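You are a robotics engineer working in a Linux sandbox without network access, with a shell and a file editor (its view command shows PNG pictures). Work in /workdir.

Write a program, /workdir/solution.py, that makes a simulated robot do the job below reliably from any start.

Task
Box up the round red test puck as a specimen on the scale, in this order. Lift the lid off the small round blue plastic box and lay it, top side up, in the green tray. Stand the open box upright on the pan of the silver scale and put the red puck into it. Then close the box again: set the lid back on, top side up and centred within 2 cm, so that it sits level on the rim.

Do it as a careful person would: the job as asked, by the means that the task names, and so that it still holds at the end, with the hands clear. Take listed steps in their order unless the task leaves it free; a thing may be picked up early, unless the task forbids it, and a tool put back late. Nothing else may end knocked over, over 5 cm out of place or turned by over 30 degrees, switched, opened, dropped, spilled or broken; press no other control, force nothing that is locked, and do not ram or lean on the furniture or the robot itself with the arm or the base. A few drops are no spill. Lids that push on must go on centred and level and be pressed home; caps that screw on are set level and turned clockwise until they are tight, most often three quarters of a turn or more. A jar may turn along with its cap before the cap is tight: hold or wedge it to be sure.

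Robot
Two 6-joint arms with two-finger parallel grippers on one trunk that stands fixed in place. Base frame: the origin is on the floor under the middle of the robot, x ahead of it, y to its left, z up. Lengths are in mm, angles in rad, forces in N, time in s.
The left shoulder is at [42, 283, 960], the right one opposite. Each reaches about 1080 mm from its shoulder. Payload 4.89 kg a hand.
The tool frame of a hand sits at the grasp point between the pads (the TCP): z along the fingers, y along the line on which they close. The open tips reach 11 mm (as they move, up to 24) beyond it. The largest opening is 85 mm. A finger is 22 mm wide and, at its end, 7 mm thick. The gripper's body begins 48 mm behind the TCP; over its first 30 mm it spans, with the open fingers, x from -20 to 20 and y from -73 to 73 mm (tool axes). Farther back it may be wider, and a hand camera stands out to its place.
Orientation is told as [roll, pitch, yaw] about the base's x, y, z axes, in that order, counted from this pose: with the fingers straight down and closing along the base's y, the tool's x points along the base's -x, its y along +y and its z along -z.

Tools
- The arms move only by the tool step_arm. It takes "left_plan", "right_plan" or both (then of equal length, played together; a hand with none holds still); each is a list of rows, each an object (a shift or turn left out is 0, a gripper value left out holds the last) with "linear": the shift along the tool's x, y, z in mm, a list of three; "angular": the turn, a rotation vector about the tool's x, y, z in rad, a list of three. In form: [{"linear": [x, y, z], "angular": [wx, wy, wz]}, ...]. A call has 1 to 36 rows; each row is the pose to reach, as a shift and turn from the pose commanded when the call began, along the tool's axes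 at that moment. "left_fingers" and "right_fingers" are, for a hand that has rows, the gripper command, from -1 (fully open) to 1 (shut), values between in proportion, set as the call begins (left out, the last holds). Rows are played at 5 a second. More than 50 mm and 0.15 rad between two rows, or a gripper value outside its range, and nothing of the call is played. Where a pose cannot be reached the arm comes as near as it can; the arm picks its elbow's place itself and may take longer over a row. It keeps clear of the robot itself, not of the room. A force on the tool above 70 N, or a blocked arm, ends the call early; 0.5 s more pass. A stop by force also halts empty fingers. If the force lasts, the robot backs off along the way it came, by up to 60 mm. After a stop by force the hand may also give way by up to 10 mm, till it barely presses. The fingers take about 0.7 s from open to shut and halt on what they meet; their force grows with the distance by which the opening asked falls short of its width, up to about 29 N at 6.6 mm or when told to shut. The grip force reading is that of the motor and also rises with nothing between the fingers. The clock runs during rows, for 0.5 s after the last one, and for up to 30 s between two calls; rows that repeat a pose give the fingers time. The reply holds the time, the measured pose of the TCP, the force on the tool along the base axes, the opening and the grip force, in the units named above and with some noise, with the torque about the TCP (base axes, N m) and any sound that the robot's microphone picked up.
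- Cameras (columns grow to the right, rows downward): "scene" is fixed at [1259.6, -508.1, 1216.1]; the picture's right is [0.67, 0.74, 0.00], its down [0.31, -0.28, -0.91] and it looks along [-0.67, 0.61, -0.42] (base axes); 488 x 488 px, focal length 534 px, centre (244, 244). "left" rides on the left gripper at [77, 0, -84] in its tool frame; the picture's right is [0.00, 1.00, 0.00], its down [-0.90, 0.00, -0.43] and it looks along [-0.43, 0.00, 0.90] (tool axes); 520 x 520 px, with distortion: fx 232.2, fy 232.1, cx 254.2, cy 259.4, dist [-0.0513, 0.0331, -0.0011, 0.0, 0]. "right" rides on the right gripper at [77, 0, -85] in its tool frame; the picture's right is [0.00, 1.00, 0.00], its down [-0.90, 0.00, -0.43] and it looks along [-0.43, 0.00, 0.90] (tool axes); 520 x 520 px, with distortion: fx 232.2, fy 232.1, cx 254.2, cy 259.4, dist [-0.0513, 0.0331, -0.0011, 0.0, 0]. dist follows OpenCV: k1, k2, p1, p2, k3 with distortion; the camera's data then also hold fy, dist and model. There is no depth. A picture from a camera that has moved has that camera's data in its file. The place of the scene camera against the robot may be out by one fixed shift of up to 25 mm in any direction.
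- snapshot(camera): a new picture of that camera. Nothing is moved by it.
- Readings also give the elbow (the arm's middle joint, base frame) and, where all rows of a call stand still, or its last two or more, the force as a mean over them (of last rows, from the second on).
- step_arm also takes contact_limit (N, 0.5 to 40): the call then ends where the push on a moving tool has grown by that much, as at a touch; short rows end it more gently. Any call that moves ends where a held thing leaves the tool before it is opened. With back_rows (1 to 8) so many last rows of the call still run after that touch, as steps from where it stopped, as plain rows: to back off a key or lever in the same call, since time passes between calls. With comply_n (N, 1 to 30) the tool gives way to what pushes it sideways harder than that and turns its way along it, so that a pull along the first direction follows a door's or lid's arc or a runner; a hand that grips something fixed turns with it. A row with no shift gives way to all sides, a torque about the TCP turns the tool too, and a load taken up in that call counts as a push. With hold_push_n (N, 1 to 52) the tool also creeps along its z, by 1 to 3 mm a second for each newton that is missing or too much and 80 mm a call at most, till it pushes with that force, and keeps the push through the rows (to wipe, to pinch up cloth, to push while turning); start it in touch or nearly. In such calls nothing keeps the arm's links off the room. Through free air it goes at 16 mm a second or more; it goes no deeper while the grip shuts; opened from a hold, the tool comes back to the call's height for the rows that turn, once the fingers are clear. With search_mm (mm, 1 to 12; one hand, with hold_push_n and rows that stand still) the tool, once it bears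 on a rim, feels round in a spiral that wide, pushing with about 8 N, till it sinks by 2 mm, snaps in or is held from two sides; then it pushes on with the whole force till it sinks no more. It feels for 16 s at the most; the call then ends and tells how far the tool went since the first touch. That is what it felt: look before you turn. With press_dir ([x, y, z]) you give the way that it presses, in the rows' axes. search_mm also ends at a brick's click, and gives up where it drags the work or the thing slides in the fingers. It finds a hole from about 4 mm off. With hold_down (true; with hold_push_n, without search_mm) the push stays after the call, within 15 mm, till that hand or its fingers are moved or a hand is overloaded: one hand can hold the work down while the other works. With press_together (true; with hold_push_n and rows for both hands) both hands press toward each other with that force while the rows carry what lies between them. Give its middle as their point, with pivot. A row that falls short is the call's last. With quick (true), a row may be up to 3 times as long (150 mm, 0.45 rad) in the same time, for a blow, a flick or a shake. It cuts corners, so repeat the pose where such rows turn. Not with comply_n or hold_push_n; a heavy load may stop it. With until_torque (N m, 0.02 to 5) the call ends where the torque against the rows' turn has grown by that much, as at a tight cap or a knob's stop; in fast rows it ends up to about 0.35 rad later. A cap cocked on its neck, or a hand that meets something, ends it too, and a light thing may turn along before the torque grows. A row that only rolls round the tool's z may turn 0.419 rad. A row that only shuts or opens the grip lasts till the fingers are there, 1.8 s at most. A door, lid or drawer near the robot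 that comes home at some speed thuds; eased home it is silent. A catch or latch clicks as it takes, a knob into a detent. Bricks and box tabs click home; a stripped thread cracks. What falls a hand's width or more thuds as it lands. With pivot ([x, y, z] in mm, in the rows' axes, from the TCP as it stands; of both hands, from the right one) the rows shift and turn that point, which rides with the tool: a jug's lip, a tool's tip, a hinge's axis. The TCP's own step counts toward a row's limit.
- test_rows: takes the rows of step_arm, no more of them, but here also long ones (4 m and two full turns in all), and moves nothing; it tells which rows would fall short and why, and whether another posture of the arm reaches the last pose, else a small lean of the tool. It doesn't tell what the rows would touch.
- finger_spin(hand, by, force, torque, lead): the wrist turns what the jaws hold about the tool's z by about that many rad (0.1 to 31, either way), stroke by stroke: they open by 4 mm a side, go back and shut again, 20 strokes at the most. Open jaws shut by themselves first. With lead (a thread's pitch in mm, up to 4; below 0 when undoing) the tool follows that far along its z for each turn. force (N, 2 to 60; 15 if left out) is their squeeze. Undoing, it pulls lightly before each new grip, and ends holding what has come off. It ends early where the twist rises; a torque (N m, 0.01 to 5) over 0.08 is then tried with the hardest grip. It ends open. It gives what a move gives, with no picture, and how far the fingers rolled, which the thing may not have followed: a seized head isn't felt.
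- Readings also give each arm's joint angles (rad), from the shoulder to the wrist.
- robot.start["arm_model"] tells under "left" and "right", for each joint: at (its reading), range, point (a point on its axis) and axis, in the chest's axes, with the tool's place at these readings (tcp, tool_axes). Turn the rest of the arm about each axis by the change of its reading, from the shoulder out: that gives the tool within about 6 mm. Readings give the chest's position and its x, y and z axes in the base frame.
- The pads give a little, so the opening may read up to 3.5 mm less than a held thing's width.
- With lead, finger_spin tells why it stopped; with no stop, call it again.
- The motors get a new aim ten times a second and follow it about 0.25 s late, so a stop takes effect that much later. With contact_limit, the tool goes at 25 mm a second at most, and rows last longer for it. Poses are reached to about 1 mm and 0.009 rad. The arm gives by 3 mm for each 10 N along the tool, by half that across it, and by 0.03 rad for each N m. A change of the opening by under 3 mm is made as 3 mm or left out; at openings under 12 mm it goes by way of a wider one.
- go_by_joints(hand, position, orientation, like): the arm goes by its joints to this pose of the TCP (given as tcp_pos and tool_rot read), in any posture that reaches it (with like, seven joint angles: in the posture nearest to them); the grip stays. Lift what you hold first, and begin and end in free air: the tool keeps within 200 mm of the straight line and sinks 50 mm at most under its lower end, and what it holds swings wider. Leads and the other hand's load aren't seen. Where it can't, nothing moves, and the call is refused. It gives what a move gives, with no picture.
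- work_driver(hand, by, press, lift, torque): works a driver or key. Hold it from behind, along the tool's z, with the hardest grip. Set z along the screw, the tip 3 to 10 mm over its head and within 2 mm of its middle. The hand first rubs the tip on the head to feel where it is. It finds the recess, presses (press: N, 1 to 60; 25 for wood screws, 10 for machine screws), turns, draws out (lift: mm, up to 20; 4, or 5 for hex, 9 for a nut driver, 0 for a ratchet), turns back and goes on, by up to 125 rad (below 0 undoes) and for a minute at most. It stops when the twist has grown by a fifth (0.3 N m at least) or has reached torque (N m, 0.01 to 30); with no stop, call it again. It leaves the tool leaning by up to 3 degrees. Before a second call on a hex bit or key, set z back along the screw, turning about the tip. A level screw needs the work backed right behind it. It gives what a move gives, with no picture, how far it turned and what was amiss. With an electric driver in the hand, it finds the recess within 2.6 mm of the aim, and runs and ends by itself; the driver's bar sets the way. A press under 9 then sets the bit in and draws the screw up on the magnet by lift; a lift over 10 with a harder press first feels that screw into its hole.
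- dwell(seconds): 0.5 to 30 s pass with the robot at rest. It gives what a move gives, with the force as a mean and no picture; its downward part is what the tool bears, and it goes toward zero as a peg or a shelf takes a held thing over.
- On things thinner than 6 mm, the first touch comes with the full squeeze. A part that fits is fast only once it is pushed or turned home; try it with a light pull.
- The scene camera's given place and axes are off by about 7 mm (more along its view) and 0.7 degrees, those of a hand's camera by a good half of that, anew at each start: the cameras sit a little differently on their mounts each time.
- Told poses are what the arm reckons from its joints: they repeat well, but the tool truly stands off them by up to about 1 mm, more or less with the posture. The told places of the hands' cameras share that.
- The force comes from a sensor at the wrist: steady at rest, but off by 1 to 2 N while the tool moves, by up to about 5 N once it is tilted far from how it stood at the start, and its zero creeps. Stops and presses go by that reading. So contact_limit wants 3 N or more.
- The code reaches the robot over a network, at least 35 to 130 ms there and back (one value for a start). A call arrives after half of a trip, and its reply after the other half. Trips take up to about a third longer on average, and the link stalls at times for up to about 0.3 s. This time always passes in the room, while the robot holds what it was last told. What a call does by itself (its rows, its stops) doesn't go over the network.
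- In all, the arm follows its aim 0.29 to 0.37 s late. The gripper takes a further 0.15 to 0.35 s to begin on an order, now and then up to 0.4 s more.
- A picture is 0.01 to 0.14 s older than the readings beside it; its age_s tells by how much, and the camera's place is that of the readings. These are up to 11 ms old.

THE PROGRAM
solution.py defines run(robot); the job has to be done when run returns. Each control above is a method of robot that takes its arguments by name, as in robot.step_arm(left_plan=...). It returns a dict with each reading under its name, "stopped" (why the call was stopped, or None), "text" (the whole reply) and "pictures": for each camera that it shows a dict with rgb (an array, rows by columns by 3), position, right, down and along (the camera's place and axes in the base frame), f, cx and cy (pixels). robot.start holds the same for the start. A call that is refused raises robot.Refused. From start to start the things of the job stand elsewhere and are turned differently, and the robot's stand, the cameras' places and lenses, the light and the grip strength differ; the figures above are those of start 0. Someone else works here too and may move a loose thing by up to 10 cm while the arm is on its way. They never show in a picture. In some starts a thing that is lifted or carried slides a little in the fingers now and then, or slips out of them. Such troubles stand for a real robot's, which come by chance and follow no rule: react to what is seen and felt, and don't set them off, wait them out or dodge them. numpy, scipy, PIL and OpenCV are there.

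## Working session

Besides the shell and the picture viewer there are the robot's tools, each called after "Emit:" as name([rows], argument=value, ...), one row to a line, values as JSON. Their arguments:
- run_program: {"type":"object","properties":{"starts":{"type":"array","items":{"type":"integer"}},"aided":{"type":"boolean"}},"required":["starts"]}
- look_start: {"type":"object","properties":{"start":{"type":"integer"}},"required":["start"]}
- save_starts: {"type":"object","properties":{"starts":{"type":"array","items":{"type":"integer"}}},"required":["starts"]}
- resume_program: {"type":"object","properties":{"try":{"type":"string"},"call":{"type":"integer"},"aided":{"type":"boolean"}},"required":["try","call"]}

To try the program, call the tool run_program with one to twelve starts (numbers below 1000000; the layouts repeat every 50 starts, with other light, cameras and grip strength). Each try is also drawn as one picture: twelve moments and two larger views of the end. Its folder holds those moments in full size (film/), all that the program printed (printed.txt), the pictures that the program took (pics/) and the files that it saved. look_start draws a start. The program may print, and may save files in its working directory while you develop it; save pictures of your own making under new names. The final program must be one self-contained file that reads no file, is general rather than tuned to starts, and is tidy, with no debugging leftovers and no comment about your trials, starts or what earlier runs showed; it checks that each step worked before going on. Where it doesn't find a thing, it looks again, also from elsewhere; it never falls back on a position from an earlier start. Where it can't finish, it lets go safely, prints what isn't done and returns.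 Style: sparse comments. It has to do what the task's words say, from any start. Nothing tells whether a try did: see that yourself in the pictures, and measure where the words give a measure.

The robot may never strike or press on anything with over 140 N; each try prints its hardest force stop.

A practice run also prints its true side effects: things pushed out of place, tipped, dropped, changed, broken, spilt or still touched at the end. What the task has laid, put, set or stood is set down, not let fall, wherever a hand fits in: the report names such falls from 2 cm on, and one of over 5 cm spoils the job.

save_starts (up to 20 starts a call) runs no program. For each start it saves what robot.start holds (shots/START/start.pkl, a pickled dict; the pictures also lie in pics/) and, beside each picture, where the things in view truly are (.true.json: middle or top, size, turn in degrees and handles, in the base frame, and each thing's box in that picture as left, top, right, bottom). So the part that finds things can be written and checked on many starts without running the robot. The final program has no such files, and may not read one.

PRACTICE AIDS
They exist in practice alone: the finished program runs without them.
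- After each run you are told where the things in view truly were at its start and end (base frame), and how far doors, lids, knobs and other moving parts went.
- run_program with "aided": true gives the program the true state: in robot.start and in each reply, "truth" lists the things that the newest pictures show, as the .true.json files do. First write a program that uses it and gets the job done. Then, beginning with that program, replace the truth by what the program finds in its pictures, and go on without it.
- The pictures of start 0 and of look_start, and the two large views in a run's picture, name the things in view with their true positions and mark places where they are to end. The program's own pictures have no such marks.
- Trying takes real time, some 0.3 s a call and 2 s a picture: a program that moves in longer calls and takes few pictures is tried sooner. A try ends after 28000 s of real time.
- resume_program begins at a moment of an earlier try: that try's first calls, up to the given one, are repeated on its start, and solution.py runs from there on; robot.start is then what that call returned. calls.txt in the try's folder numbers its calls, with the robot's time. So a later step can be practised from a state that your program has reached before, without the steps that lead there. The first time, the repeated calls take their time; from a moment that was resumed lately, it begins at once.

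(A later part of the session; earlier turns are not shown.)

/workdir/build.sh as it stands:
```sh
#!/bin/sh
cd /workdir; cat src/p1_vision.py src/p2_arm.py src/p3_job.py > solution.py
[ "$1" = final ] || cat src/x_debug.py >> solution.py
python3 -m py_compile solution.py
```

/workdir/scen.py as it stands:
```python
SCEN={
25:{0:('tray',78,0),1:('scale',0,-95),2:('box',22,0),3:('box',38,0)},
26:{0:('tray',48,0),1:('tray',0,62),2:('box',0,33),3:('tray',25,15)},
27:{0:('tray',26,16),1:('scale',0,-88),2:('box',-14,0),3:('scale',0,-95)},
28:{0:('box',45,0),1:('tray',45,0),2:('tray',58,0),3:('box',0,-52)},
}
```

```bash
cd /workdir && cat src/p3_job.py
```

```text
# ---------------------------------------------------------------- grasps

@dataclass(eq=False)
class Site:
    """Where a thing is put: over a marker, its underside at the height rest, the fingertips no lower than rim."""
    name: str
    marker: Shape
    rest: float
    rim: float
    tolerance: float


IN_TRAY = Site("in the tray", TRAY, TRAY_FLOOR, TRAY_FLOOR, 32.0)
ON_PAN = Site("on the pan", SCALE, SCALE.height, SCALE.height, 32.0)
IN_BOX = Site("in the box", BOX, BOX_FLOOR, BOX.height, 8.0)
ON_BOX = Site("on the box", BOX, BOX.height, 0.0, 7.0)
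ON_TABLE = Site("on the table", BARE_SPOT, 0.0, 0.0, 40.0)
STEPS = [(LID, IN_TRAY), (BOX, ON_PAN), (PUCK, IN_BOX), (LID, ON_BOX)]
LOOSE = (LID, BOX, PUCK)

CARRY_HEIGHT = 58.0     # of a load's underside over the table; the others are the TCP's
CLEAR_HEIGHT, CLOSE_HEIGHT, LOOK_HEIGHT, SEARCH_HEIGHT = 85.0, 130.0, 190.0, 290.0
TRAY_GAP = 78.0
SHALLOW_GRIP = 11.0     # the fingers don't fit into the box beside the puck, so they take it by its top
LEANS = np.arange(-16, 12) * 0.07       # beyond these the hand's body or its camera would meet the table
SPOT_POINTS = np.vstack([ring(radius, 0, 16) for radius in (10, 30, 48, BARE_SPOT.radius)])
ROUNDS = 24


def grip_depth(shape, site):
    """How far below a level thing's top the lowest corner of a fingertip goes."""
    return SHALLOW_GRIP if site is IN_BOX else min(shape.height - 1.8, 22.0)


def leans(shape, site):
    """The leans of the hand, least first; for the sites of the job only those that give a broad hold."""
    return [lean for lean in sorted(LEANS, key=abs)
            if site is ON_TABLE or abs(lean) < 0.65 and grip_depth(shape, site) - 11 * abs(np.sin(lean)) > 5.5]


def grasp_stance(shape, pose, site, yaw, lean):
    """The stance that takes the thing by its round side, at the middle of what the pads cover of it."""
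    middle, slant = shape.middle(pose), max(abs(lean), 1e-3)
    if pose.askew:
        hold = min(middle[2] - shape.lowest(pose) - 2, 7 + 11 * np.sin(slant))
    else:
        hold = grip_depth(shape, site) / 2
        middle = middle + (shape.height / 2 - hold) * UP
    rear = hold * np.tan(slant)
    front = min(hold / np.tan(slant), 22 / np.cos(slant) - rear)
    ahead = np.copysign(1, lean) * (11 * np.cos(slant) - (front - rear) / 2)
    tips = Stance(middle + ahead * heading(yaw) + (11 * np.sin(slant) - hold) * UP, yaw, lean)
    return tips.moved(-finger_reach(2 * shape.radius) * tips.tool.axes[:, 2])


def release_lean(grip):
    """The lean that holds a load nearest to upright, and the tilt that is left.

    A load that would fall back on its top from there is set down flat on its top.
    """
    needed = np.arctan2(-grip.axes[0, 2], -grip.axes[2, 2])
    lean = np.clip(needed, LEANS[0], LEANS[-1])
    return (lean, abs(needed - lean)) if abs(needed - lean) < 1.65 else (wrapped(needed + np.pi), np.pi)


def release_stance(shape, grip, site, point, yaw, extra=0.0):
    """The stance in which the load, or else a fingertip, touches down at the point."""
    stance = Stance(point, yaw, release_lean(grip)[0] + extra)
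    load = stance.tool.carrying(grip)
    tips = stance.tool.to_world(hand_parts(2 * shape.radius)[0])[:, 2].min()
    lowest = min(shape.lowest(load), tips + site.rest - site.rim)
    return stance.moved(point - at_height(shape.middle(load), lowest))


def hand_points(gap):
    """Points on the outside of the fingers, and of the body and the camera, in the tool frame."""
    fingers = [(x, gap / 2 + np.interp(up, (0, 10, 42), (8, 12, 26)), finger_reach(gap) - up)
               for x, up in product((-11, 11), np.arange(0, 42, 4))]
    body = np.vstack([block((-25, 0, 25), (gap / 2 + 40,), (-50, -78)), block((60, 105), (28,), (-72,)),
                      block((-40,), (30,), (-90, -140, -200))])
    return [np.vstack([part, np.multiply(part, [1, -1, 1])]) for part in (fingers, body)]


# ---------------------------------------------------------------- the job

def cheapest(options):
    return min((option for option in options if option[0] < np.inf), key=lambda option: option[0], default=None)


def scene_view(pictures):
    return View(pictures["scene"], gains=white_balance(pictures["scene"]))


class Job:
    def __init__(self, robot):
        self.robot = robot
        self.arms = [Arm(robot, "left"), Arm(robot, "right")]
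        self.working = None
        self.table = None
        self.where = {}
        self.pan_side = np.zeros(3)
        self.unsure = set()         # things that may have fallen or tipped
        self.failed_grasps = []
        self.views = []
        self.spot_arms = self.arms
        self.lid_was_laid = self.puck_inside = False

    # -- looking

    def look(self, arm, picture=None):
        self.views = self.views[:2] + self.views[2:][-5:] + [arm.look(picture)]
        return self.views[-1]

    def engage(self, arm):
        """Give this arm the table; the other one waits by its shoulder."""
        if self.working is not arm:
            self.park(next(other for other in self.arms if other is not arm))
            self.working = arm

    def park(self, arm):
        self.rise(arm, LOOK_HEIGHT)
        spot = arm.base + [400, 0, 110]
        if np.linalg.norm(arm.tool.at - spot) > 30:
            arm.go(Stance(spot, arm.bearing(spot)))

    def rise(self, arm, height=CLEAR_HEIGHT):
        """Straight up till the fingers are over all low things, then on as the reach allows."""
        for z in (CLEAR_HEIGHT, height):
            if self.table is not None and arm.tool.at[2] < self.table + z - 10:
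                arm.go(arm.drawn_in(arm.stance.at_height(self.table + z)))

    def overlook(self, arm, point, height=LOOK_HEIGHT, twist=0.0):
        """A view of the point from well above."""
        self.engage(arm)
        self.rise(arm, CLOSE_HEIGHT if apart(arm.tool.at, point) > 150 else CLEAR_HEIGHT)
        stance = Stance(point, arm.bearing(point) + twist).at_height(self.table + height)
        if apart(arm.drawn_in(stance).at, point) > 80 and not arm.load and not twist:
            stance.lean = 0.3
        arm.go(arm.drawn_in(stance))
        return self.look(arm)

    def search_views(self, near=None):
        """Ever more views: from over the last known place, from the fixed camera, from all round."""
        if near is not None:
            yield self.overlook(self.nearest_arm(near), near, SEARCH_HEIGHT, 0.8)
        yield scene_view(self.robot.snapshot(camera="scene")["pictures"])
        for arm in self.arms:
            self.engage(arm)
            self.rise(arm, LOOK_HEIGHT)
            z = arm.tool.at[2] if self.table is None else self.table + SEARCH_HEIGHT
            for inward, distance in ((0, 480), (0.8, 480), (0.7, 760), (0.35, 760), (0, 760)):
                spot = arm.base + distance * heading(-np.sign(arm.base[1]) * inward)
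                arm.go(arm.drawn_in(Stance(spot, arm.bearing(spot)).at_height(z)))
                yield self.look(arm)

    def survey(self):
        """Find the table's height and the things, first in the pictures of the start."""
        pictures = self.robot.start["pictures"]
        views = [self.look(arm, pictures[arm.side]) for arm in self.arms] + [scene_view(pictures)]
        if not self.measure_table(views) and not any(self.measure_table([view]) for view in self.search_views()):
            raise Trouble("nothing of the job is in sight")
        for shape in (CLOSED_BOX, TRAY, SCALE, PUCK):
            poses = [self.seen_in(view, shape) for view in views]
            for pose in filter(None, poses[:2]):
                pose.score += 0.2       # the hands' cameras are the more exact
            self.where[shape] = best(poses) or self.search(shape)

    def measure_table(self, views):
        """The things' sizes in the pictures tell how far away they are."""
        starts = self.arms[0].base[2] - np.array([80, 160, 240, 320])
        poses = [best(detect(view, shape, z, rise=80) for z in starts)
                 for view, shape in product(views, (CLOSED_BOX, TRAY, PUCK))]
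        heights = [p.at[2] for p in poses if p and p.score > 0.7]
        self.table = float(np.median(heights)) if heights else None
        return bool(heights)

    def find_closed_box(self, arm):
        """A close view of the closed box fixes the table's height."""
        self.inspect(arm, CLOSED_BOX)
        box = self.where[CLOSED_BOX]
        arm.go(arm.drawn_in(Stance(box.at + 105 * UP, arm.bearing(box.at))))
        box = detect(self.look(arm), CLOSED_BOX, box.at[2], box.at, 230, rise=12)
        if box is None or box.score < 0.7 or arm.mount.score == 0 or apart(box.at, arm.tool.at) > 120:
            raise Trouble("no good close view of the closed box")
        del self.where[CLOSED_BOX]
        self.table = box.at[2]
        for pose in self.where.values():
            pose.at[2] = self.table
        self.where.update({BOX: box, LID: Pose(box.at + BOX.height * UP)})

    def seen_in(self, view, shape, near=None, within=230.0):
        """The shape's pose in this view, upright on one of the known levels, or None."""
        if shape is SCALE:
            pose, side = detect_scale(view, self.table, *((near, within) if near is not None else ((700, 0), 600)))
            self.pan_side += side
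            return pose
        if shape not in LOOSE:
            return detect(view, shape, self.table, near, within, rise=12)
        rises = [0, SCALE.height] + [BOX.height, SCALE.height + BOX.height] * (shape is LID)
        poses = filter(None, (detect(view, shape, self.table + rise, near, within) for rise in rises))
        pose = max(poses, key=lambda p: p.score + 0.15 * self.rests(shape, p), default=None)
        return fit([view], shape, self.resting(shape, pose.at)) if pose and self.rests(shape, pose) else pose

    def without_twin(self, view, shape):
        """The view with the box hidden when the lid is sought, and the other way round."""
        twin = {LID: BOX, BOX: LID}.get(shape)
        return view.without(twin.parts, self.where[twin]) if twin else view

    def glimpse(self, view, shape, near=None, within=230.0):
        """Like seen_in, but a thing that lies any other way is told too, roughly and with a score of 0."""
        pose = self.seen_in(view, shape, near, within)
        if pose or shape not in LOOSE or CLOSED_BOX in self.where:
            return pose
        rough = guesses(self.without_twin(view, shape), shape, self.table + 12, near, within, TUMBLES)
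        pose = best(p for p in rough if p.score > 0.6 and fit_tumbled([view], shape, p).score > 0.6)
        return pose and Pose(pose.at, pose.axes)

    def search(self, shape, misses=()):
        """Look everywhere but in the poses where it wasn't."""
        for view in self.search_views(misses[0].at if misses else None):
            for miss in misses[1:]:
                view = view.without(shape.parts, miss)
            pose = self.glimpse(self.without_twin(view, shape), shape)
            if pose:
                return pose
        raise Trouble(f"the {shape.name} is nowhere to be seen")

    def inspect(self, arm, shape):
        """Look at a thing from above and note where it is; search for it if it has gone."""
        misses = []
        for twist in (0.0, 0.0, -0.7, 0.7):
            expected = self.where[shape]
            pose = self.glimpse(self.overlook(arm, expected.at, twist=twist), shape, expected.at)
            misses += [] if pose else [expected]
            self.where[shape] = pose or self.search(shape, misses)
            if pose and apart(pose.at, expected.at) < 70:
                if shape in LOOSE and (shape in self.unsure or pose.score < 0.7 or not self.rests(shape, pose)):
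                    self.examine(arm, shape)
                return
            arm = self.nearest_arm(self.where[shape].at)
        raise Trouble(f"no good view of the {shape.name}")

    def examine(self, arm, shape):
        """Three close views tell how a thing lies that may have fallen."""
        self.unsure.add(shape)
        rough = self.where[shape]
        views = [self.overlook(arm, shape.middle(rough), CLOSE_HEIGHT, twist) for twist in (-1.2, 1.2, 0.0)]
        pose = fit_tumbled(views, shape, rough)
        middle = shape.middle(pose)
        level = fit(views, shape, self.resting(shape, middle))
        if level.score > pose.score - 0.02 or pose.upright and abs(middle[2] - shape.middle(level)[2]) < 5:
            pose = level
        elif pose.upright:
            pose = shape.centred(middle, np.eye(3), pose.score)
        if pose.score < 0.55 or shape.lowest(pose) < self.table - 6:
            raise Trouble(f"can't make out how the {shape.name} lies")
        self.where[shape] = oriented(views, shape, pose)
        if self.rests(shape, self.where[shape]):
            self.unsure.remove(shape)

    # -- where things are

    def in_tray(self, point):
        return TRAY in self.where and (np.abs(self.where[TRAY].to_local(point)[:2]) < TRAY_INSIDE).all()

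    def resting(self, shape, point):
        """The pose in which the shape would stand, on the table or a known thing, at this point."""
        box, scale = self.where.get(BOX), self.where.get(SCALE)
        if shape is LID and box and apart(point, box.at) < BOX.radius:
            return Pose(at_height(point, box.at[2] + BOX.height))
        if scale and (np.abs(scale.to_local(point)[:2]) < SCALE_SIZE / 2).all():
            return Pose(at_height(point, self.table + SCALE.height))
        return Pose(at_height(point, self.table + TRAY_FLOOR * self.in_tray(point)))

    def rests(self, shape, pose):
        return abs(self.resting(shape, pose.at).at[2] - pose.at[2]) < 5 and pose.upright

    def centre(self, site):
        """The middle of the site, at the height of a thing's underside there."""
        marker = self.where[site.marker]
        along = marker.axes[:, 0]
        point = marker.at + (site is ON_PAN) * PAN_SHIFT * np.clip(self.pan_side @ along, -1, 1) * along
        return at_height(point, (point[2] if site.marker is BOX else self.table) + site.rest)

    def placed(self, shape, site):
        pose, centre = self.where[shape], self.centre(site)
        return apart(pose.at, centre) < site.tolerance and abs(pose.at[2] - centre[2]) < 5 and pose.upright

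    def steps_left(self):
        if not self.lid_was_laid:
            return STEPS
        done = [True, self.placed(BOX, ON_PAN) and BOX not in self.unsure, self.puck_inside,
                self.placed(LID, ON_BOX) and LID not in self.unsure]
        lid, box = LID.middle(self.where[LID]), BOX.middle(self.where[BOX])
        if apart(lid, box) < BOX.radius + LID.radius - 5 and lid[2] > box[2] and not all(done[:3]):
            done[0] = done[3] = False
        return [step for step, finished in zip(STEPS, done) if not finished]

    # -- planning

    def nearest_arm(self, point):
        """The arm at work if it gets about over the point, else the nearer one."""
        if self.working and self.shortfall(self.working, point) < 40:
< truncated lines 306-373 >
...rasp = grasp_stance(shape, pose, site, yaw, lean)
            if arm.reaches(grasp) and arm.reaches(grasp.moved(CARRY_HEIGHT * UP), 8.0):
                cost = self.crowding(grasp, shape) + 0.5 * abs(arm.twist(grasp))
                cost += (14 if pose.upright else 3) * abs(lean) + 14 * release_lean(grasp.tool.relative(pose))[1]
                cost += sum(4.0 for failed in self.failed_grasps if apart(failed.at, grasp.at) < 15
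                            and abs(np.sin(failed.yaw - yaw)) < 0.5 and abs(failed.lean - lean) < 0.2)
                options.append((cost, grasp))
        return cheapest(options)

    def best_release(self, arm, shape, site, grip, twist, extra=0.0):
        point, options = self.aim(site), []
        for yaw in self.yaws(arm, point):
            release = release_stance(shape, grip, site, point, yaw, extra)
            hover = self.carry_stance(release, shape, grip)
            if arm.reaches(release) and arm.reaches(hover, 8.0):
                cost = 0.5 * abs(arm.twist(release) - twist) + 0.3 * abs(arm.twist(release))
                cost += 1.0 * (not arm.reaches(self.peek(hover, site), 6.0)) + 3.0 * (not arm.reaches(hover, 18.0))
                if site in (IN_TRAY, ON_TABLE):
                    cost += self.crowding(release, shape)
                options.append((cost, release, extra))
        return cheapest(options)

    def plan(self, shape, site, arms):
        """The cost, arm and grasp that bring the thing to the site with the least lean and crowding, or None."""
        pose, plans = self.where[shape], []
        for arm in arms:
            for lean in leans(shape, site):
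                if pose.upright and plans and cheapest(plans)[0] < 14 * abs(lean):
                    break
                cost, grasp = self.best_grasp(arm, shape, site, lean) or (0.0, None)
                put = grasp and ((0.0,) if site is ON_TABLE else
                                 self.best_release(arm, shape, site, grasp.tool.relative(pose), arm.twist(grasp)))
                if put:
                    plans.append((cost + put[0] + 1.5 * (arm is not self.working), arm, grasp))
        return cheapest(plans)

    def route(self, shape, site, arms):
        """Arm, grasp and stop: the site, or the table if the thing must be righted or go to the other arm."""
        for stop in [site, ON_TABLE] if self.where[shape].upright else [ON_TABLE]:
            plan = self.plan(shape, stop, arms)
            if plan:
                return plan[1], plan[2], stop
        return self.nearest_arm(self.where[shape].at), None, None

    def bare_spot(self, views, wish, arms, shape):
        """The place nearest the wish that these arms reach and that is seen to be bare table."""
        ticks = np.arange(-400, 401, 20)
        spots = block(ticks, ticks, (0,)) + at_height(wish, self.table)
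        bare = np.zeros((len(spots), len(SPOT_POINTS)), bool)
        for view in views:
            bare |= view.read(view.tabletop, spots[:, None] + SPOT_POINTS) > 0.55
        spots = spots[bare.mean(axis=1) > 0.95]
        for other in {*LOOSE, TRAY, SCALE} - {shape}:
            spots = spots[apart(spots, self.where[other].at) > other.radius + 85]
        for spot in spots[np.argsort(apart(spots, wish))]:
            if not any(self.shortfall(arm, spot) for arm in arms):
                return Pose(spot)
        return None

    # -- handling

    def pick(self, arm, shape, grasp):
        above, expected = grasp.moved(CARRY_HEIGHT * UP), self.where[shape]
        self.failed_grasps.append(grasp)        # till it has worked
        if abs(arm.twist(grasp) - arm.twist(arm.stance)) + abs(grasp.lean) > 0.7:       # turn while still high up
            arm.go(arm.drawn_in(above.at_height(arm.tool.at[2])))
        arm.go(above)
        view = self.look(arm)
        pose = fit([view], shape, expected)
        if pose.score < 0.55 or apart(pose.at, expected.at) > 15:
            self.where[shape] = self.seen_in(view, shape, expected.at) or expected
            raise Trouble(f"the {shape.name} isn't where it was")
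        self.where[shape], grasp = pose, grasp.moved(pose.at - expected.at)
        if self.opening(shape, grasp.at) < OPEN_GAP:
            arm.set_gap(self.opening(shape, grasp.at))
        self.unsure.add(shape)
        arm.go(grasp.at_height(max(self.table + TRAY.height + 32, grasp.at[2] + 14)))
        if arm.feel(grasp) and arm.tool.at[2] > grasp.at[2] + (7 if pose.askew else 2):
            if self.in_tray(grasp.at):
                arm.set_gap(arm.gap - 4)        # lest the fingers be wedged in it
            raise Trouble(f"the fingers met something on the way to the {shape.name}")
        seen = fit([self.look(arm)], shape, pose)
        if seen.score < 0.45 or apart(seen.at, pose.at) > 5:
            raise Trouble(f"the {shape.name} isn't between the fingers")
        arm.set_gap(0)
        if not arm.holds(shape):
            arm.set_gap(self.opening(shape, grasp.at))
            raise Trouble(f"the fingers didn't get the {shape.name}")
        arm.load, arm.grip = shape, arm.tool.relative(seen)
        arm.grip.at[1] = 0
        self.failed_grasps.pop()
        arm.go(arm.drawn_in(self.carry_stance(arm.stance, shape, arm.grip)), 12.0)
        self.look(arm)

    def sight(self, view, site, arm):
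        """The pose of a site's marker in a view that the load partly blocks, or None."""
        marker, last = site.marker, self.where[site.marker]
        if site is ON_TABLE:
            shown, bare = (view.read(image, last.at + SPOT_POINTS) for image in (view.clear, view.tabletop))
            taken = np.mean((shown > 0.99) & (bare < 0.2)) > 0.1
            return self.bare_spot([view], last.at, self.spot_arms, arm.load) if taken else last
        if site is ON_PAN:
            return last if scale_stands(view, last) else self.seen_in(view, SCALE, last.at)
        pose = fit([view], marker, last, least=0.4)
        return pose if pose.score > 0.7 else self.seen_in(view, marker, last.at)

    def line_up(self, arm, site):
        """Carry the load over the site as it is now seen; returns the stance that puts it down there."""
        shape, marker = arm.load, site.marker
        for _ in range(5):
            puts = (self.best_release(arm, shape, site, arm.grip, arm.twist(arm.stance), extra)
                    for extra in (0.0, 0.05, -0.05, 0.1, -0.1))
            put = next(filter(None, puts), None)
            if put is None:
                raise Trouble(f"this grip doesn't get the {shape.name} {site.name}")
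            (_, release, extra), expected = put, self.where[marker]
            arm.go(arm.drawn_in(self.peek(self.carry_stance(release, shape, arm.grip), site)))
            pose = self.sight(self.look(arm), site, arm)
            if pose is None:
                high = self.overlook(arm, expected.at)
                pose = self.sight(high, site, arm) if site is ON_TABLE else self.seen_in(high, marker, expected.at)
                if pose is None:
                    self.unsure |= {marker} & {BOX}
                    raise Trouble(f"the {marker.name} isn't where it was")
                self.where[marker] = pose
                continue
            self.where[marker] = pose
            if marker is BOX and not self.placed(BOX, ON_PAN):
                raise Trouble("the box has left the pan")
            if apart(pose.at, expected.at) > 25 or abs(np.sin(pose.yaw - expected.yaw)) > 0.1:
                continue
            if site is not ON_PAN:
                release = release_stance(shape, arm.grip, site, self.aim(site), release.yaw, extra)
                arm.go(self.carry_stance(release, shape, arm.grip))
                view = self.look(arm)
                again = pose if site is ON_TABLE else fit([view], marker, pose, least=0.2)
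                if again is not pose and (again.score < 0.4 or apart(again.at, pose.at) > 5):
                    continue
            return release_stance(shape, arm.grip, site, self.aim(site), release.yaw, extra)
        raise Trouble(f"can't line the {shape.name} up {site.name}")

    def put(self, arm, site):
        shape, release = arm.load, self.line_up(arm, site)
        arm.go(self.carry_stance(release, shape, arm.grip), 10.0)
        touched = arm.feel(release.moved(5 * UP)) or arm.feel(release.moved(-6 * UP), 1.5)
        if arm.tool.at[2] > release.at[2] + 6 or not (touched or site is ON_TABLE):
            raise Trouble(f"the {shape.name} didn't come down {site.name} as it should")
        if arm.tool.carrying(arm.grip).upright:
            self.unsure.discard(shape)
        self.let_go(arm)
        self.where[shape] = Pose(self.aim(site))

    def let_go(self, arm):
        shape, arm.load = arm.load, None
        self.where[shape] = arm.tool.carrying(arm.grip)
        arm.set_gap(self.opening(shape, self.where[shape].at))
        arm.go(arm.drawn_in(arm.stance.moved(45 * UP)), 12.0)
        if arm.gap < OPEN_GAP - 2:
            arm.set_gap(OPEN_GAP)

    def set_aside(self, arm, wish, arms):
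        self.spot_arms = arms
        spot = self.bare_spot(self.views, wish, arms, arm.load)
        if spot is None:
            raise Trouble("no free spot on the table")
        self.where[BARE_SPOT] = spot
        self.put(arm, ON_TABLE)

    def drag_in_tray(self, arm, shape):
        """Slide a thing away from the tray's wall, with the shut fingertips on top of it."""
        middle = shape.middle(self.where[shape])
        tips = Stance(at_height(middle, self.table + finger_reach(0)), arm.bearing(middle))
        arm.go(tips.moved(CLEAR_HEIGHT * UP))
        arm.set_gap(0)
        self.unsure.add(shape)
        if arm.feel(tips, 3.0):
            arm.move(arm.stance.moved((self.where[TRAY].at - middle) * [1, 1, 0]), 3.0, hold_push_n=3.0)
        self.where[shape] = self.resting(shape, arm.tool.at)

    # -- checking

    def check(self, arm, shape, site):
        """See from above what has become of the thing that was just put down."""
        if site is IN_BOX:
            self.puck_in_box(arm)
        elif site is ON_BOX:
            self.check_closed(arm)
        elif site is not ON_TABLE:
            self.inspect(arm, shape)
            marker = self.seen_in(self.views[-1], site.marker, self.where[site.marker].at)
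            if marker:
                self.where[site.marker] = marker
            else:
                self.inspect(arm, site.marker)
            self.lid_was_laid |= site is IN_TRAY and self.placed(LID, IN_TRAY)
            if self.puck_inside and shape is BOX:
                self.puck_in_box(arm)

    def puck_in_box(self, arm):
        """It is in if its red fills the box and hides none of the rim."""
        self.inspect(arm, BOX)
        box, view = self.where[BOX], self.views[-1]
        top, rim = (view.read(view.masks["red"], box.to_world(points)).mean()
                    for points in (ring(15, BOX_FLOOR + PUCK.height), ring(BOX.radius, BOX.height)))
        self.puck_inside = top > 0.7 and rim < 0.06
        if self.puck_inside:
            self.where[PUCK] = Pose(self.centre(IN_BOX))
        return self.puck_inside

    def check_closed(self, arm):
        """From a slant both the lid and the wall of the box under it show."""
        point, stance = self.where[BOX].at, arm.stance
        arm.go(arm.drawn_in(Stance(point + 125 * UP - 55 * heading(stance.yaw), stance.yaw, stance.lean)))
        view = self.look(arm)
        lid = self.seen_in(view, LID, point)
        if lid is None:
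            self.inspect(arm, LID)
            return
        self.where[LID] = lid
        view = view.without(LID.parts, lid)
        box = fit([view], BOX, self.where[BOX], least=0.25)
        if box.score > 0.5:
            self.where[BOX] = box
        elif not self.placed(LID, ON_BOX):
            self.where[BOX] = self.seen_in(view, BOX, point) or self.where[BOX]

    # -- the steps

    def transfer(self, shape, site):
        if site in (IN_TRAY, ON_PAN):
            self.inspect(self.nearest_arm(self.where[site.marker].at), site.marker)
        if CLOSED_BOX in self.where:
            self.find_closed_box(self.nearest_arm(self.where[CLOSED_BOX].at))
        start, box = self.where[shape].at, self.where[BOX].at
        if site is IN_BOX and apart(start, box) < 120 and self.puck_in_box(self.nearest_arm(box)):
            return
        arm = self.nearest_arm(start) if shape in self.unsure else self.route(shape, site, self.arms)[0]
        self.inspect(arm, shape)
        choice, grasp, stop = self.route(shape, site, self.arms)
        if choice is not arm:
            arm = choice
            self.inspect(arm, shape)
            _, grasp, stop = self.route(shape, site, [arm])
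        pose = self.where[shape]
        if grasp is None and self.in_tray(shape.middle(pose)):
            return self.drag_in_tray(arm, shape)
        if grasp is None:
            raise Trouble(f"the fingers can't get at the {shape.name}")
        self.pick(arm, shape, grasp)
        if not pose.upright:
            self.rise(arm, CLOSE_HEIGHT)
            self.set_aside(arm, pose.at, [arm])
        elif stop is ON_TABLE:
            self.set_aside(arm, (pose.at + self.aim(site)) / 2, self.arms)
        else:
            self.put(arm, stop)
        return self.check(arm, shape, stop)

    def recover(self):
        """Get both hands empty, open and clear; a load is set down, not dropped."""
        for arm in self.arms:
            if arm.load:
                arm.reading = self.robot.dwell(seconds=0.5)
            if arm.load and arm.holds(arm.load):
                try:
                    self.rise(arm)
                    self.set_aside(arm, arm.tool.at, [arm])
                except Trouble:
                    if arm.load and arm.holds(arm.load):
                        arm.feel(arm.stance.at_height(self.table + 15))
                        self.let_go(arm)
            if arm.load:
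                self.where[arm.load], arm.load = Pose(at_height(arm.tool.at, self.table)), None
            self.rise(arm)
            if arm.gap < OPEN_GAP - 2:
                arm.set_gap(OPEN_GAP)

    def work(self):
        self.survey()
        for _ in range(ROUNDS):
            if not self.steps_left():
                break
            try:
                self.recover()
                self.transfer(*self.steps_left()[0])
            except (Trouble, self.robot.Refused) as trouble:
                print(f"Trying again: {trouble}.")


def run(robot):
    job = Job(robot)
    try:
        job.work()
    except (Trouble, robot.Refused) as trouble:
        print(f"Giving up: {trouble}.")
    try:
        job.recover()
        for arm in job.arms:
            job.park(arm)
    except (Trouble, robot.Refused) as trouble:
        print(f"The hands may not be clear: {trouble}.")
    left = [f"{shape.name} {site.name}" for shape, site in job.steps_left()]
    print("Not done: " + ", ".join(left) + "." if left else "Done: the puck is boxed up on the scale.")
```

```bash
cd /workdir && sed -n 300,380p src/p3_job.py; cat src/x_debug.py; cat lg.sh; cat lk.py; cat ed.py
```

```text
    # -- planning

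    def nearest_arm(self, point):
        """The arm at work if it gets about over the point, else the nearer one."""
        if self.working and self.shortfall(self.working, point) < 40:
            return self.working
        return min(self.arms, key=lambda arm: apart(arm.base, point))

    def shortfall(self, arm, point):
        """By how much an upright hand fails to get over the point."""
        return apart(arm.drawn_in(Stance(point, arm.bearing(point)).at_height(self.table + 110)).at, point)

    def aim(self, site):
        """Where the underside of the thing is to go; a far pan is used on its near side."""
        point = self.centre(site)
        if site is ON_PAN:
            arm = min(self.arms, key=lambda a: apart(a.base, point))
            point -= heading(arm.bearing(point)) * min(self.shortfall(arm, point), 20.0)
        return point

    def opening(self, shape, point):
        return min(TRAY_GAP if self.in_tray(point) else OPEN_GAP, 2 * shape.radius + 22)

    def clearance(self, stance, shape):
        """How far the hand stays from the table and the known things; height, being surer, counts fivefold."""
        points = np.vstack(hand_points(self.opening(shape, stance.at)) + hand_points(2 * shape.radius))
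        points = stance.tool.to_world(points)
        gaps = [5 * (points[:, 2] - self.table)]
        for other in {*LOOSE, TRAY, SCALE} - {shape}:
            local = self.where[other].to_local(points)
            if other is TRAY:
                beside = (np.abs(local[:, :2]) - TRAY_INSIDE).max(axis=1)
                beside = -beside if self.in_tray(stance.at) else beside - 3
            elif other is SCALE:
                beside = (np.abs(local[:, :2]) - SCALE_SIZE / 2).max(axis=1)
            else:
                beside = apart(local, 0) - other.radius
            gaps.append(np.maximum(beside, 5 * (local[:, 2] - other.height)))
        return np.min(gaps)

    def crowding(self, stance, shape):
        """A cost for coming near known things, and for the parts of the hand that aren't seen to be in free space."""
        clearance = self.clearance(stance, shape)
        cost = 0.5 * max(8 - clearance, 0) if clearance > 0 else np.inf
        for part, weight in zip(hand_points(self.opening(shape, stance.at)), (2.0, 10.0)):
            points = stance.tool.to_world(part)
            free = points[:, 2] > self.table + LOOK_HEIGHT
            for view in self.views:
                free |= view.read(view.tabletop, points) > 0.3
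            cost += weight * np.mean(~free)
        return cost

    def carry_stance(self, stance, shape, grip):
        """The stance over this one that keeps the load clear of all low things."""
        return stance.moved(max(self.table + CARRY_HEIGHT - shape.lowest(stance.tool.carrying(grip)), 14.0) * UP)

    @staticmethod
    def yaws(arm, point):
        return arm.bearing(point) + np.radians(np.arange(-160, 161, 8))

    @staticmethod
    def peek(hover, site):
        """The stance from which the camera sees the site past the load."""
        return hover.moved(heading(hover.yaw) * (0.0 if site is ON_PAN else 45.0))

    def best_grasp(self, arm, shape, site, lean):
        pose = self.where[shape]
        yaws = self.yaws(arm, pose.at)
        if pose.askew:      # the pads must close along its level diameter
            yaws = np.arctan2(pose.axes[1, 2], pose.axes[0, 2]) + np.array([0, np.pi])
        options = []
        for yaw in yaws:
            grasp = grasp_stance(shape, pose, site, yaw, lean)
            if arm.reaches(grasp) and arm.reaches(grasp.moved(CARRY_HEIGHT * UP), 8.0):
                cost = self.crowding(grasp, shape) + 0.5 * abs(arm.twist(grasp))
                cost += (14 if pose.upright else 3) * abs(lean) + 14 * release_lean(grasp.tool.relative(pose))[1]
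                cost += sum(4.0 for failed in self.failed_grasps if apart(failed.at, grasp.at) < 15
                            and abs(np.sin(failed.yaw - yaw)) < 0.5 and abs(failed.lean - lean) < 0.2)
                options.append((cost, grasp))
        return cheapest(options)


def _debug():
    import time
    def fmt(p):
        return None if p is None else '%s tilt %.2f s %.2f' % (p.at.round(1), p.tilt, p.score)
    log = open('log.txt', 'w')
    def say(*a): print(*a, file=log, flush=True)
    def wrap(cls, name, show):
        f = getattr(cls, name)
        def g(self, *a, **k):
            r = f(self, *a, **k)
            show(self, r, *a, **k)
            return r
        setattr(cls, name, g)
    def head(cls, name):
        f = getattr(cls, name)
        def g(self, *a, **k):
            say('>>', name, *[getattr(x, 'name', None) or getattr(x, 'side', '') for x in a])
            try:
                return f(self, *a, **k)
            except Trouble as e:
                say('!! ', name, e)
                raise
        setattr(cls, name, g)
    n = [0]
    wrap(Arm, '__init__', lambda a, r, *x: say('told', a.side, a.told_mount.at.round(2)))
    def s_play(a, r, poses, **o):
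        rd = a.reading; st = a.stance
        say('    %s t%.1f -> %s yaw %.2f lean %.2f err %s gap %.1f F %s %s %s' % (a.side[0], rd['t'], st.at.round(1), st.yaw, st.lean, (st.at - poses[-1].at).round(1), a.gap, rd[a.side + '_wrist_force'], o or '', (r or '')[:110]))
        for k in rd:
            if 'sound' in k or 'hear' in k: say('      SOUND', k, rd[k])
    wrap(Arm, 'play', s_play)
    def s_look(a, r, pic=None):
        n[0] += 1
        say('  look', n[0], a.side, 'mount %s %.2f' % (a.mount.at.round(1), a.mount.score), a.load and ('grip %s lean %.3f s %.2f' % (a.grip.at.round(1), np.arctan2(-a.grip.axes[0, 2], -a.grip.axes[2, 2]), a.grip.score)) or '')
    wrap(Arm, 'look', s_look)
    wrap(Job, 'seen_in', lambda j, r, v, s, *a, **k: say('  seen', s.name, fmt(r)))
    wrap(Job, 'sight', lambda j, r, v, s, *a, **k: say('  sight', s.name, fmt(r)))
    wrap(Job, 'measure_table', lambda j, r, *a: say('  table', j.table))
    wrap(Job, 'find_closed_box', lambda j, r, *a: say('  table', j.table, fmt(j.where[BOX])))
    wrap(Job, 'check_closed', lambda j, r, *a: say('  closed', fmt(j.where[LID]), fmt(j.where[BOX])))
    wrap(Job, 'route', lambda j, r, *a: say('  route none') if r[1] is None else say('  route', r[0].side, 'twist %.2f lean %.2f' % (r[0].twist(r[1]), r[1].lean), r[2].name, 'clear %.1f' % j.clearance(r[1], a[0]), 'pan', j.pan_side.round(1)))
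    wrap(Job, 'examine', lambda j, r, a, s: say('  examined', s.name, fmt(j.where[s]), 'axis', j.where[s].axes[:, 2].round(2), 'unsure' * (s in j.unsure)))
    wrap(Job, 'puck_in_box', lambda j, r, *a: say('  puck inside', r))
    wrap(Job, 'glimpse', lambda j, r, v, s, *a: r is not None and r.score == 0 and say('  glimpsed', s.name, fmt(r)))
    for name in ('transfer', 'pick', 'put', 'check', 'search', 'set_aside', 'drag_in_tray', 'examine'):
        head(Job, name)
    f0 = globals()['fit']
    def f1(view, shape, pose, *a, **k):
        import sys
        r = f0(view, shape, pose, *a, **k)
        c = sys._getframe(1).f_code.co_name
        if c in ('pick', 'line_up', 'check_closed', 'sight', 'check', 'examine'): say('  fit', c, shape.name, fmt(r))
        return r
    globals()['fit'] = f1
    t0 = globals()['fit_tumbled']
    def t1(views, shape, rough):
        r = t0(views, shape, rough); say('  tumbled', shape.name, fmt(r), r.axes[:, 2].round(2)); return r
    globals()['fit_tumbled'] = t1
    globals()['_say'] = say


_debug()
#!/bin/sh
# lg.sh DIR FROMPATTERN N : compact log
sed -e 's/ mount \[[^]]*\] [0-9.]*//' -e 's/; the commanded pose.*//' -e 's/stopped in row \([0-9]*\) ([a-z]* hand):/STOP \1/' -e "s/{'contact_limit': 4.5}/FEEL/" -e "s/{'[a-z]*_fingers': [-0-9.e]*}/FING/" -e 's/ err \[[^]]*\]//' -e 's/the force on the tool changed by as much as was asked/touch/' -e 's/  */ /g' runs/$1/log.txt | awk -v p="$2" -v n="${3:-1000}" 'f||index($0,p){f=1; if(c++<n) print}'
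"""lk.py COLS SIZE run:n[:crop] ...  montage of looks"""
import sys
from off import *
from mont import mont
ims=[]
for a in sys.argv[3:]:
    f=a.split(':'); L=looks(f[0])[int(f[1])-1]
    im=cv2.imread(f'runs/{f[0]}/pics/{L["name"]}.png')
    if len(f)>2:
        h=int(f[2]); y=int(f[3]) if len(f)>3 else 270
        im=cv2.resize(im[y-h:y+h,254-h:254+h],(520,520),interpolation=cv2.INTER_CUBIC)
    cv2.putText(im,a,(5,20),0,0.6,(0,255,255),1); ims.append(im)
cv2.imwrite('/tmp/a.png',mont(ims,int(sys.argv[1]),int(sys.argv[2])))
def edit(p, pairs):
    s=open(p).read()
    for a,b in pairs:
        if isinstance(a,tuple):
            i=s.index(a[0]); j=s.index(a[1],i) if a[1] else len(s); s=s[:i]+b+s[j:]
        else:
            assert s.count(a)==1,(s.count(a),a)
            s=s.replace(a,b)
    open(p,'w').write(s)
```

```bash
cd /workdir && python3 mkh.py && tail -5 solution.py && ls runs | tail -8
```

```text
    Job.puck_in_box = h_pib
    Job.__init__, Job.put, Job.examine, Arm.look = h_init, h_put, h_examine, h_look


_harness({(675, 336, 1014): {0: ('tray', 78, 0), 1: ('scale', 0, -95), 2: ('box', 22, 0), 3: ('box', 38, 0)}, (654, 210, 1029): {0: ('tray', 48, 0), 1: ('tray', 0, 62), 2: ('box', 0, 33), 3: ('tray', 25, 15)}, (523, 201, 1045): {0: ('tray', 26, 16), 1: ('scale', 0, -88), 2: ('box', -14, 0), 3: ('scale', 0, -95)}, (662, 235, 1018): {0: ('box', 45, 0), 1: ('tray', 45, 0), 2: ('tray', 58, 0), 3: ('box', 0, -52)}})
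008_start21
008_start22
008_start23
008_start24
009_start25
009_start26
009_start27
009_start28
```

Emit:
run_program(starts=[25,26,27,28], aided=true)

```text
start 25: the program ran to its end; ended at 956 s after 551 calls; force stops 0; side effects: none; picture: runs/010_start25/film.png
truly, at the start (base frame, mm): tin lid middle [757.0, -92.0, 795.0], turned -45.0 degrees; parts tray middle [436.0, 57.0, 780.0], turned -150.0 degrees; round tin middle [757.0, -92.0, 775.0], turned -45.0 degrees; parts scale pan top [786.0, 201.0, 778.0], turned -42.0 degrees; test puck middle [985.0, -186.0, 772.0], turned 172.0 degrees; phone middle [636.0, 354.0, 764.0], turned -33.0 degrees; parts scale middle [774.0, 187.0, 769.0], turned -42.0 degrees; charging pad middle [771.0, 502.0, 764.0], turned -45.0 degrees; pad cord middle [887.0, 387.0, 762.0]; parts scale tare button middle [758.0, 87.0, 779.0], slid to -0.0 (shut 0.0, open 2.0); usb plug middle [1010.0, 334.0, 764.0], turned 174.0 degrees
truly, at the end (base frame, mm): tin lid middle [829.0, 193.0, 801.0], turned 123.0 degrees; parts tray middle [436.0, 57.0, 780.0], turned -150.0 degrees; round tin middle [786.0, 200.0, 793.0], turned -83.0 degrees; parts scale pan top [786.0, 201.0, 778.0], turned -42.0 degrees; test puck middle [785.0, 200.0, 792.0], turned -45.0 degrees; phone middle [636.0, 354.0, 764.0], turned -33.0 degrees; charging pad middle [771.0, 502.0, 764.0], turned -45.0 degrees
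truly, parts that move: parts scale tare button slides from 0 (shut) to 2 (open) mm: -0 at the start, -0 to -0 on the way, -0 at the end; brass insert slides from 0 (shut) to 5 (open) mm: 0 at the start, 0 to 0 on the way, 0 at the end; green charger prongs turns from 0 (shut) to 90 (open) degrees: 0 at the start, 0 to 0 on the way, 0 at the end; orange charger prongs turns from 0 (shut) to 90 (open) degrees: 0 at the start, 0 to 0 on the way, 0 at the end; left case latch turns from 0 (shut) to 80 (open) degrees: 0 at the start, 0 to 0 on the way, 0 at the end; carrying handle turns from 0 (shut) to 90 (open) degrees: 0 at the start, 0 to 0 on the way, 0 at the end; outlet switch turns from -12 (shut) to 12 (open) degrees: -12 at the start, -12 to -12 on the way, -12 at the end
Trying again: harness drop.
Trying again: harness drop.
Trying again: harness drop.
Trying again: the puck didn't come down on the table as it should.
Trying again: harness drop.
Trying again: this grip doesn't get the lid on the table.
Trying again: this grip doesn't get the lid on the table.
Trying again: this grip doesn't get the lid on the table.
Trying again: this grip doesn't get the lid on the table.
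Trying again: this grip doesn't get the lid on the table.
Trying again: this grip doesn't get the lid on the table.
Trying again: this grip doesn't get the lid on the table.
Trying again: this grip doesn't get the lid on the table.
Trying again: this grip doesn't get the lid on the table.
Trying again: this grip doesn't get the lid on the table.
Trying again: this grip doesn't get the lid on the table.
Trying again: this grip doesn't get the lid on the table.
Trying again: this grip doesn't get the lid on the table.
Trying again: this grip doesn't get the lid on the table.
Not done: lid on the box.

start 26: the program ran to its end; ended at 881 s after 452 calls; force stops 0; side effects: none; picture: runs/010_start26/film.png
truly, at the start (base frame, mm): tin lid middle [757.0, -92.0, 795.0], turned -45.0 degrees; parts tray middle [461.0, 93.0, 780.0], turned 169.0 degrees; round tin middle [757.0, -92.0, 775.0], turned -45.0 degrees; parts scale pan top [786.0, 201.0, 778.0], turned -42.0 degrees; test puck middle [1003.0, -353.0, 772.0], turned 62.0 degrees; parts scale middle [774.0, 187.0, 769.0], turned -42.0 degrees; parts scale tare button middle [758.0, 87.0, 779.0], slid to -0.0 (shut 0.0, open 2.0); phone middle [636.0, 354.0, 764.0], turned -33.0 degrees; pad cord middle [887.0, 387.0, 762.0]; charging pad middle [771.0, 502.0, 764.0], turned -45.0 degrees; usb charger middle [1001.0, 117.0, 775.0], turned -25.0 degrees
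truly, at the end (base frame, mm): tin lid middle [784.0, 196.0, 813.0], turned 33.0 degrees; parts tray middle [461.0, 93.0, 780.0], turned 170.0 degrees; round tin middle [784.0, 196.0, 793.0], turned -80.0 degrees; parts scale pan top [786.0, 201.0, 778.0], turned -42.0 degrees; phone middle [636.0, 354.0, 764.0], turned -33.0 degrees; charging pad middle [771.0, 502.0, 764.0], turned -45.0 degrees
truly, parts that move: parts scale tare button slides from 0 (shut) to 2 (open) mm: -0 at the start, -0 to -0 on the way, -0 at the end; brass insert slides from 0 (shut) to 5 (open) mm: 0 at the start, 0 to 0 on the way, 0 at the end; green charger prongs turns from 0 (shut) to 90 (open) degrees: 0 at the start, 0 to 0 on the way, 0 at the end; orange charger prongs turns from 0 (shut) to 90 (open) degrees: 0 at the start, 0 to 0 on the way, 0 at the end; left case latch turns from 0 (shut) to 80 (open) degrees: 0 at the start, 0 to 0 on the way, 0 at the end; carrying handle turns from 0 (shut) to 90 (open) degrees: 0 at the start, 0 to 0 on the way, 0 at the end; case lid turns from 0 (shut) to 102 (open) degrees: -0 at the start, -0 to -0 on the way, -0 at the end; right case latch turns from 0 (shut) to 80 (open) degrees: 0 at the start, 0 to 0 on the way, 0 at the end
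Trying again: harness drop.
Trying again: can't line the lid up on the table.
Trying again: the lid slipped out of the fingers.
Trying again: harness drop.
Trying again: the puck isn't where it was.
Trying again: harness drop.
Trying again: harness drop.
Done: the puck is boxed up on the scale.

start 27: the program ran to its end; ended at 581 s after 314 calls; force stops 0; side effects: none; picture: runs/010_start27/film.png
truly, at the start (base frame, mm): tin lid middle [686.0, -92.0, 795.0], turned -45.0 degrees; parts tray middle [427.0, -65.0, 780.0], turned -57.0 degrees; round tin middle [686.0, -92.0, 775.0], turned -45.0 degrees; parts scale pan top [716.0, 201.0, 778.0], turned -42.0 degrees; test puck middle [731.0, -222.0, 772.0], turned 148.0 degrees; brass insert middle [731.0, -222.0, 781.0], slid to 0.0 (shut 0.0, open 5.0); phone middle [566.0, 354.0, 764.0], turned -33.0 degrees; parts scale middle [703.0, 188.0, 769.0], turned -42.0 degrees; parts scale tare button middle [687.0, 87.0, 779.0], slid to -0.0 (shut 0.0, open 2.0); left case latch middle [1051.0, -283.0, 894.0], turned to 0.0 degrees (shut 0.0, open 80.0); charging pad middle [700.0, 502.0, 764.0], turned -45.0 degrees; pad cord middle [816.0, 388.0, 762.0]
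truly, at the end (base frame, mm): tin lid middle [776.0, 123.0, 778.0], turned 1.0 degrees; parts tray middle [427.0, -65.0, 780.0], turned -57.0 degrees; round tin middle [731.0, 201.0, 793.0], turned -28.0 degrees; parts scale pan top [716.0, 201.0, 778.0], turned -42.0 degrees; test puck middle [734.0, 202.0, 792.0], turned -170.0 degrees; phone middle [566.0, 354.0, 764.0], turned -33.0 degrees; brass insert middle [734.0, 202.0, 801.0], slid to 0.0 (shut 0.0, open 5.0)
truly, parts that move: brass insert slides from 0 (shut) to 5 (open) mm: 0 at the start, 0 to 0 on the way, 0 at the end; parts scale tare button slides from 0 (shut) to 2 (open) mm: -0 at the start, -0 to -0 on the way, -0 at the end; left case latch turns from 0 (shut) to 80 (open) degrees: 0 at the start, 0 to 0 on the way, 0 at the end; green charger prongs turns from 0 (shut) to 90 (open) degrees: 0 at the start, 0 to 0 on the way, 0 at the end; orange charger prongs turns from 0 (shut) to 90 (open) degrees: 0 at the start, 0 to 0 on the way, 0 at the end; outlet switch turns from -12 (shut) to 12 (open) degrees: -12 at the start, -12 to -12 on the way, -12 at the end
Trying again: harness drop.
Trying again: harness drop.
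Trying again: the box didn't come down on the table as it should.
Trying again: harness drop.
Trying again: harness drop.
Trying again: the fingers can't get at the lid.
Trying again: the fingers can't get at the lid.
Trying again: the fingers can't get at the lid.
Trying again: the fingers can't get at the lid.
Trying again: the fingers can't get at the lid.
Trying again: the fingers can't get at the lid.
Trying again: the fingers can't get at the lid.
Trying again: the fingers can't get at the lid.
Trying again: the fingers can't get at the lid.
Trying again: the fingers can't get at the lid.
Trying again: the fingers can't get at the lid.
Trying again: the fingers can't get at the lid.
Trying again: the fingers can't get at the lid.
Trying again: the fingers can't get at the lid.
Trying again: the fingers can't get at the lid.
Not done: lid on the box.

start 28: the program ran to its end; ended at 1048 s after 579 calls; force stops 0; side effects: none; picture: runs/010_start28/film.png
truly, at the start (base frame, mm): tin lid middle [757.0, -92.0, 795.0], turned -45.0 degrees; parts tray middle [591.0, -144.0, 780.0], turned 103.0 degrees; round tin middle [757.0, -92.0, 775.0], turned -45.0 degrees; parts scale pan top [786.0, 201.0, 778.0], turned -42.0 degrees; test puck middle [764.0, -317.0, 772.0], turned 21.0 degrees; parts scale middle [774.0, 187.0, 769.0], turned -42.0 degrees; phone middle [636.0, 354.0, 764.0], turned -33.0 degrees; parts scale tare button middle [758.0, 87.0, 779.0], slid to -0.0 (shut 0.0, open 2.0); brass insert middle [764.0, -317.0, 781.0], slid to 0.0 (shut 0.0, open 5.0); pad cord middle [887.0, 387.0, 762.0]; charging pad middle [771.0, 502.0, 764.0], turned -45.0 degrees; usb charger middle [1001.0, 117.0, 775.0], turned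 -25.0 degrees; usb plug middle [1010.0, 334.0, 764.0], turned 174.0 degrees
truly, at the end (base frame, mm): tin lid middle [798.0, -98.0, 782.0], turned -64.0 degrees; parts tray middle [591.0, -144.0, 780.0], turned 103.0 degrees; round tin middle [749.0, -95.0, 775.0], turned -46.0 degrees; parts scale pan top [786.0, 201.0, 778.0], turned -42.0 degrees; test puck middle [764.0, -317.0, 772.0], turned 21.0 degrees; phone middle [636.0, 354.0, 764.0], turned -33.0 degrees; charging pad middle [771.0, 502.0, 764.0], turned -45.0 degrees
truly, parts that move: parts scale tare button slides from 0 (shut) to 2 (open) mm: -0 at the start, -0 to -0 on the way, -0 at the end; brass insert slides from 0 (shut) to 5 (open) mm: 0 at the start, 0 to 0 on the way, 0 at the end; left case latch turns from 0 (shut) to 80 (open) degrees: 0 at the start, 0 to 0 on the way, 0 at the end; green charger prongs turns from 0 (shut) to 90 (open) degrees: 0 at the start, 0 to 0 on the way, 0 at the end; orange charger prongs turns from 0 (shut) to 90 (open) degrees: 0 at the start, 0 to 0 on the way, 0 at the end
Trying again: harness drop.
Trying again: this grip doesn't get the lid on the table.
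Trying again: this grip doesn't get the lid on the table.
Trying again: this grip doesn't get the lid on the table.
Trying again: this grip doesn't get the lid on the table.
Trying again: this grip doesn't get the lid on the table.
Trying again: this grip doesn't get the lid on the table.
Trying again: this grip doesn't get the lid on the table.
Trying again: this grip doesn't get the lid on the table.
Trying again: this grip doesn't get the lid on the table.
Trying again: this grip doesn't get the lid on the table.
Trying again: this grip doesn't get the lid on the table.
Trying again: this grip doesn't get the lid on the table.
Trying again: this grip doesn't get the lid on the table.
Trying again: this grip doesn't get the lid on the table.
Trying again: this grip doesn't get the lid on the table.
Trying again: this grip doesn't get the lid on the table.
Trying again: this grip doesn't get the lid on the table.
Trying again: this grip doesn't get the lid on the table.
Trying again: this grip doesn't get the lid on the table.
Trying again: this grip doesn't get the lid on the table.
Trying again: this grip doesn't get the lid on the table.
Trying again: this grip doesn't get the lid on the table.
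Trying again: this grip doesn't get the lid on the table.
Not done: lid in the tray, box on the pan, puck in the box, lid on the box.
```

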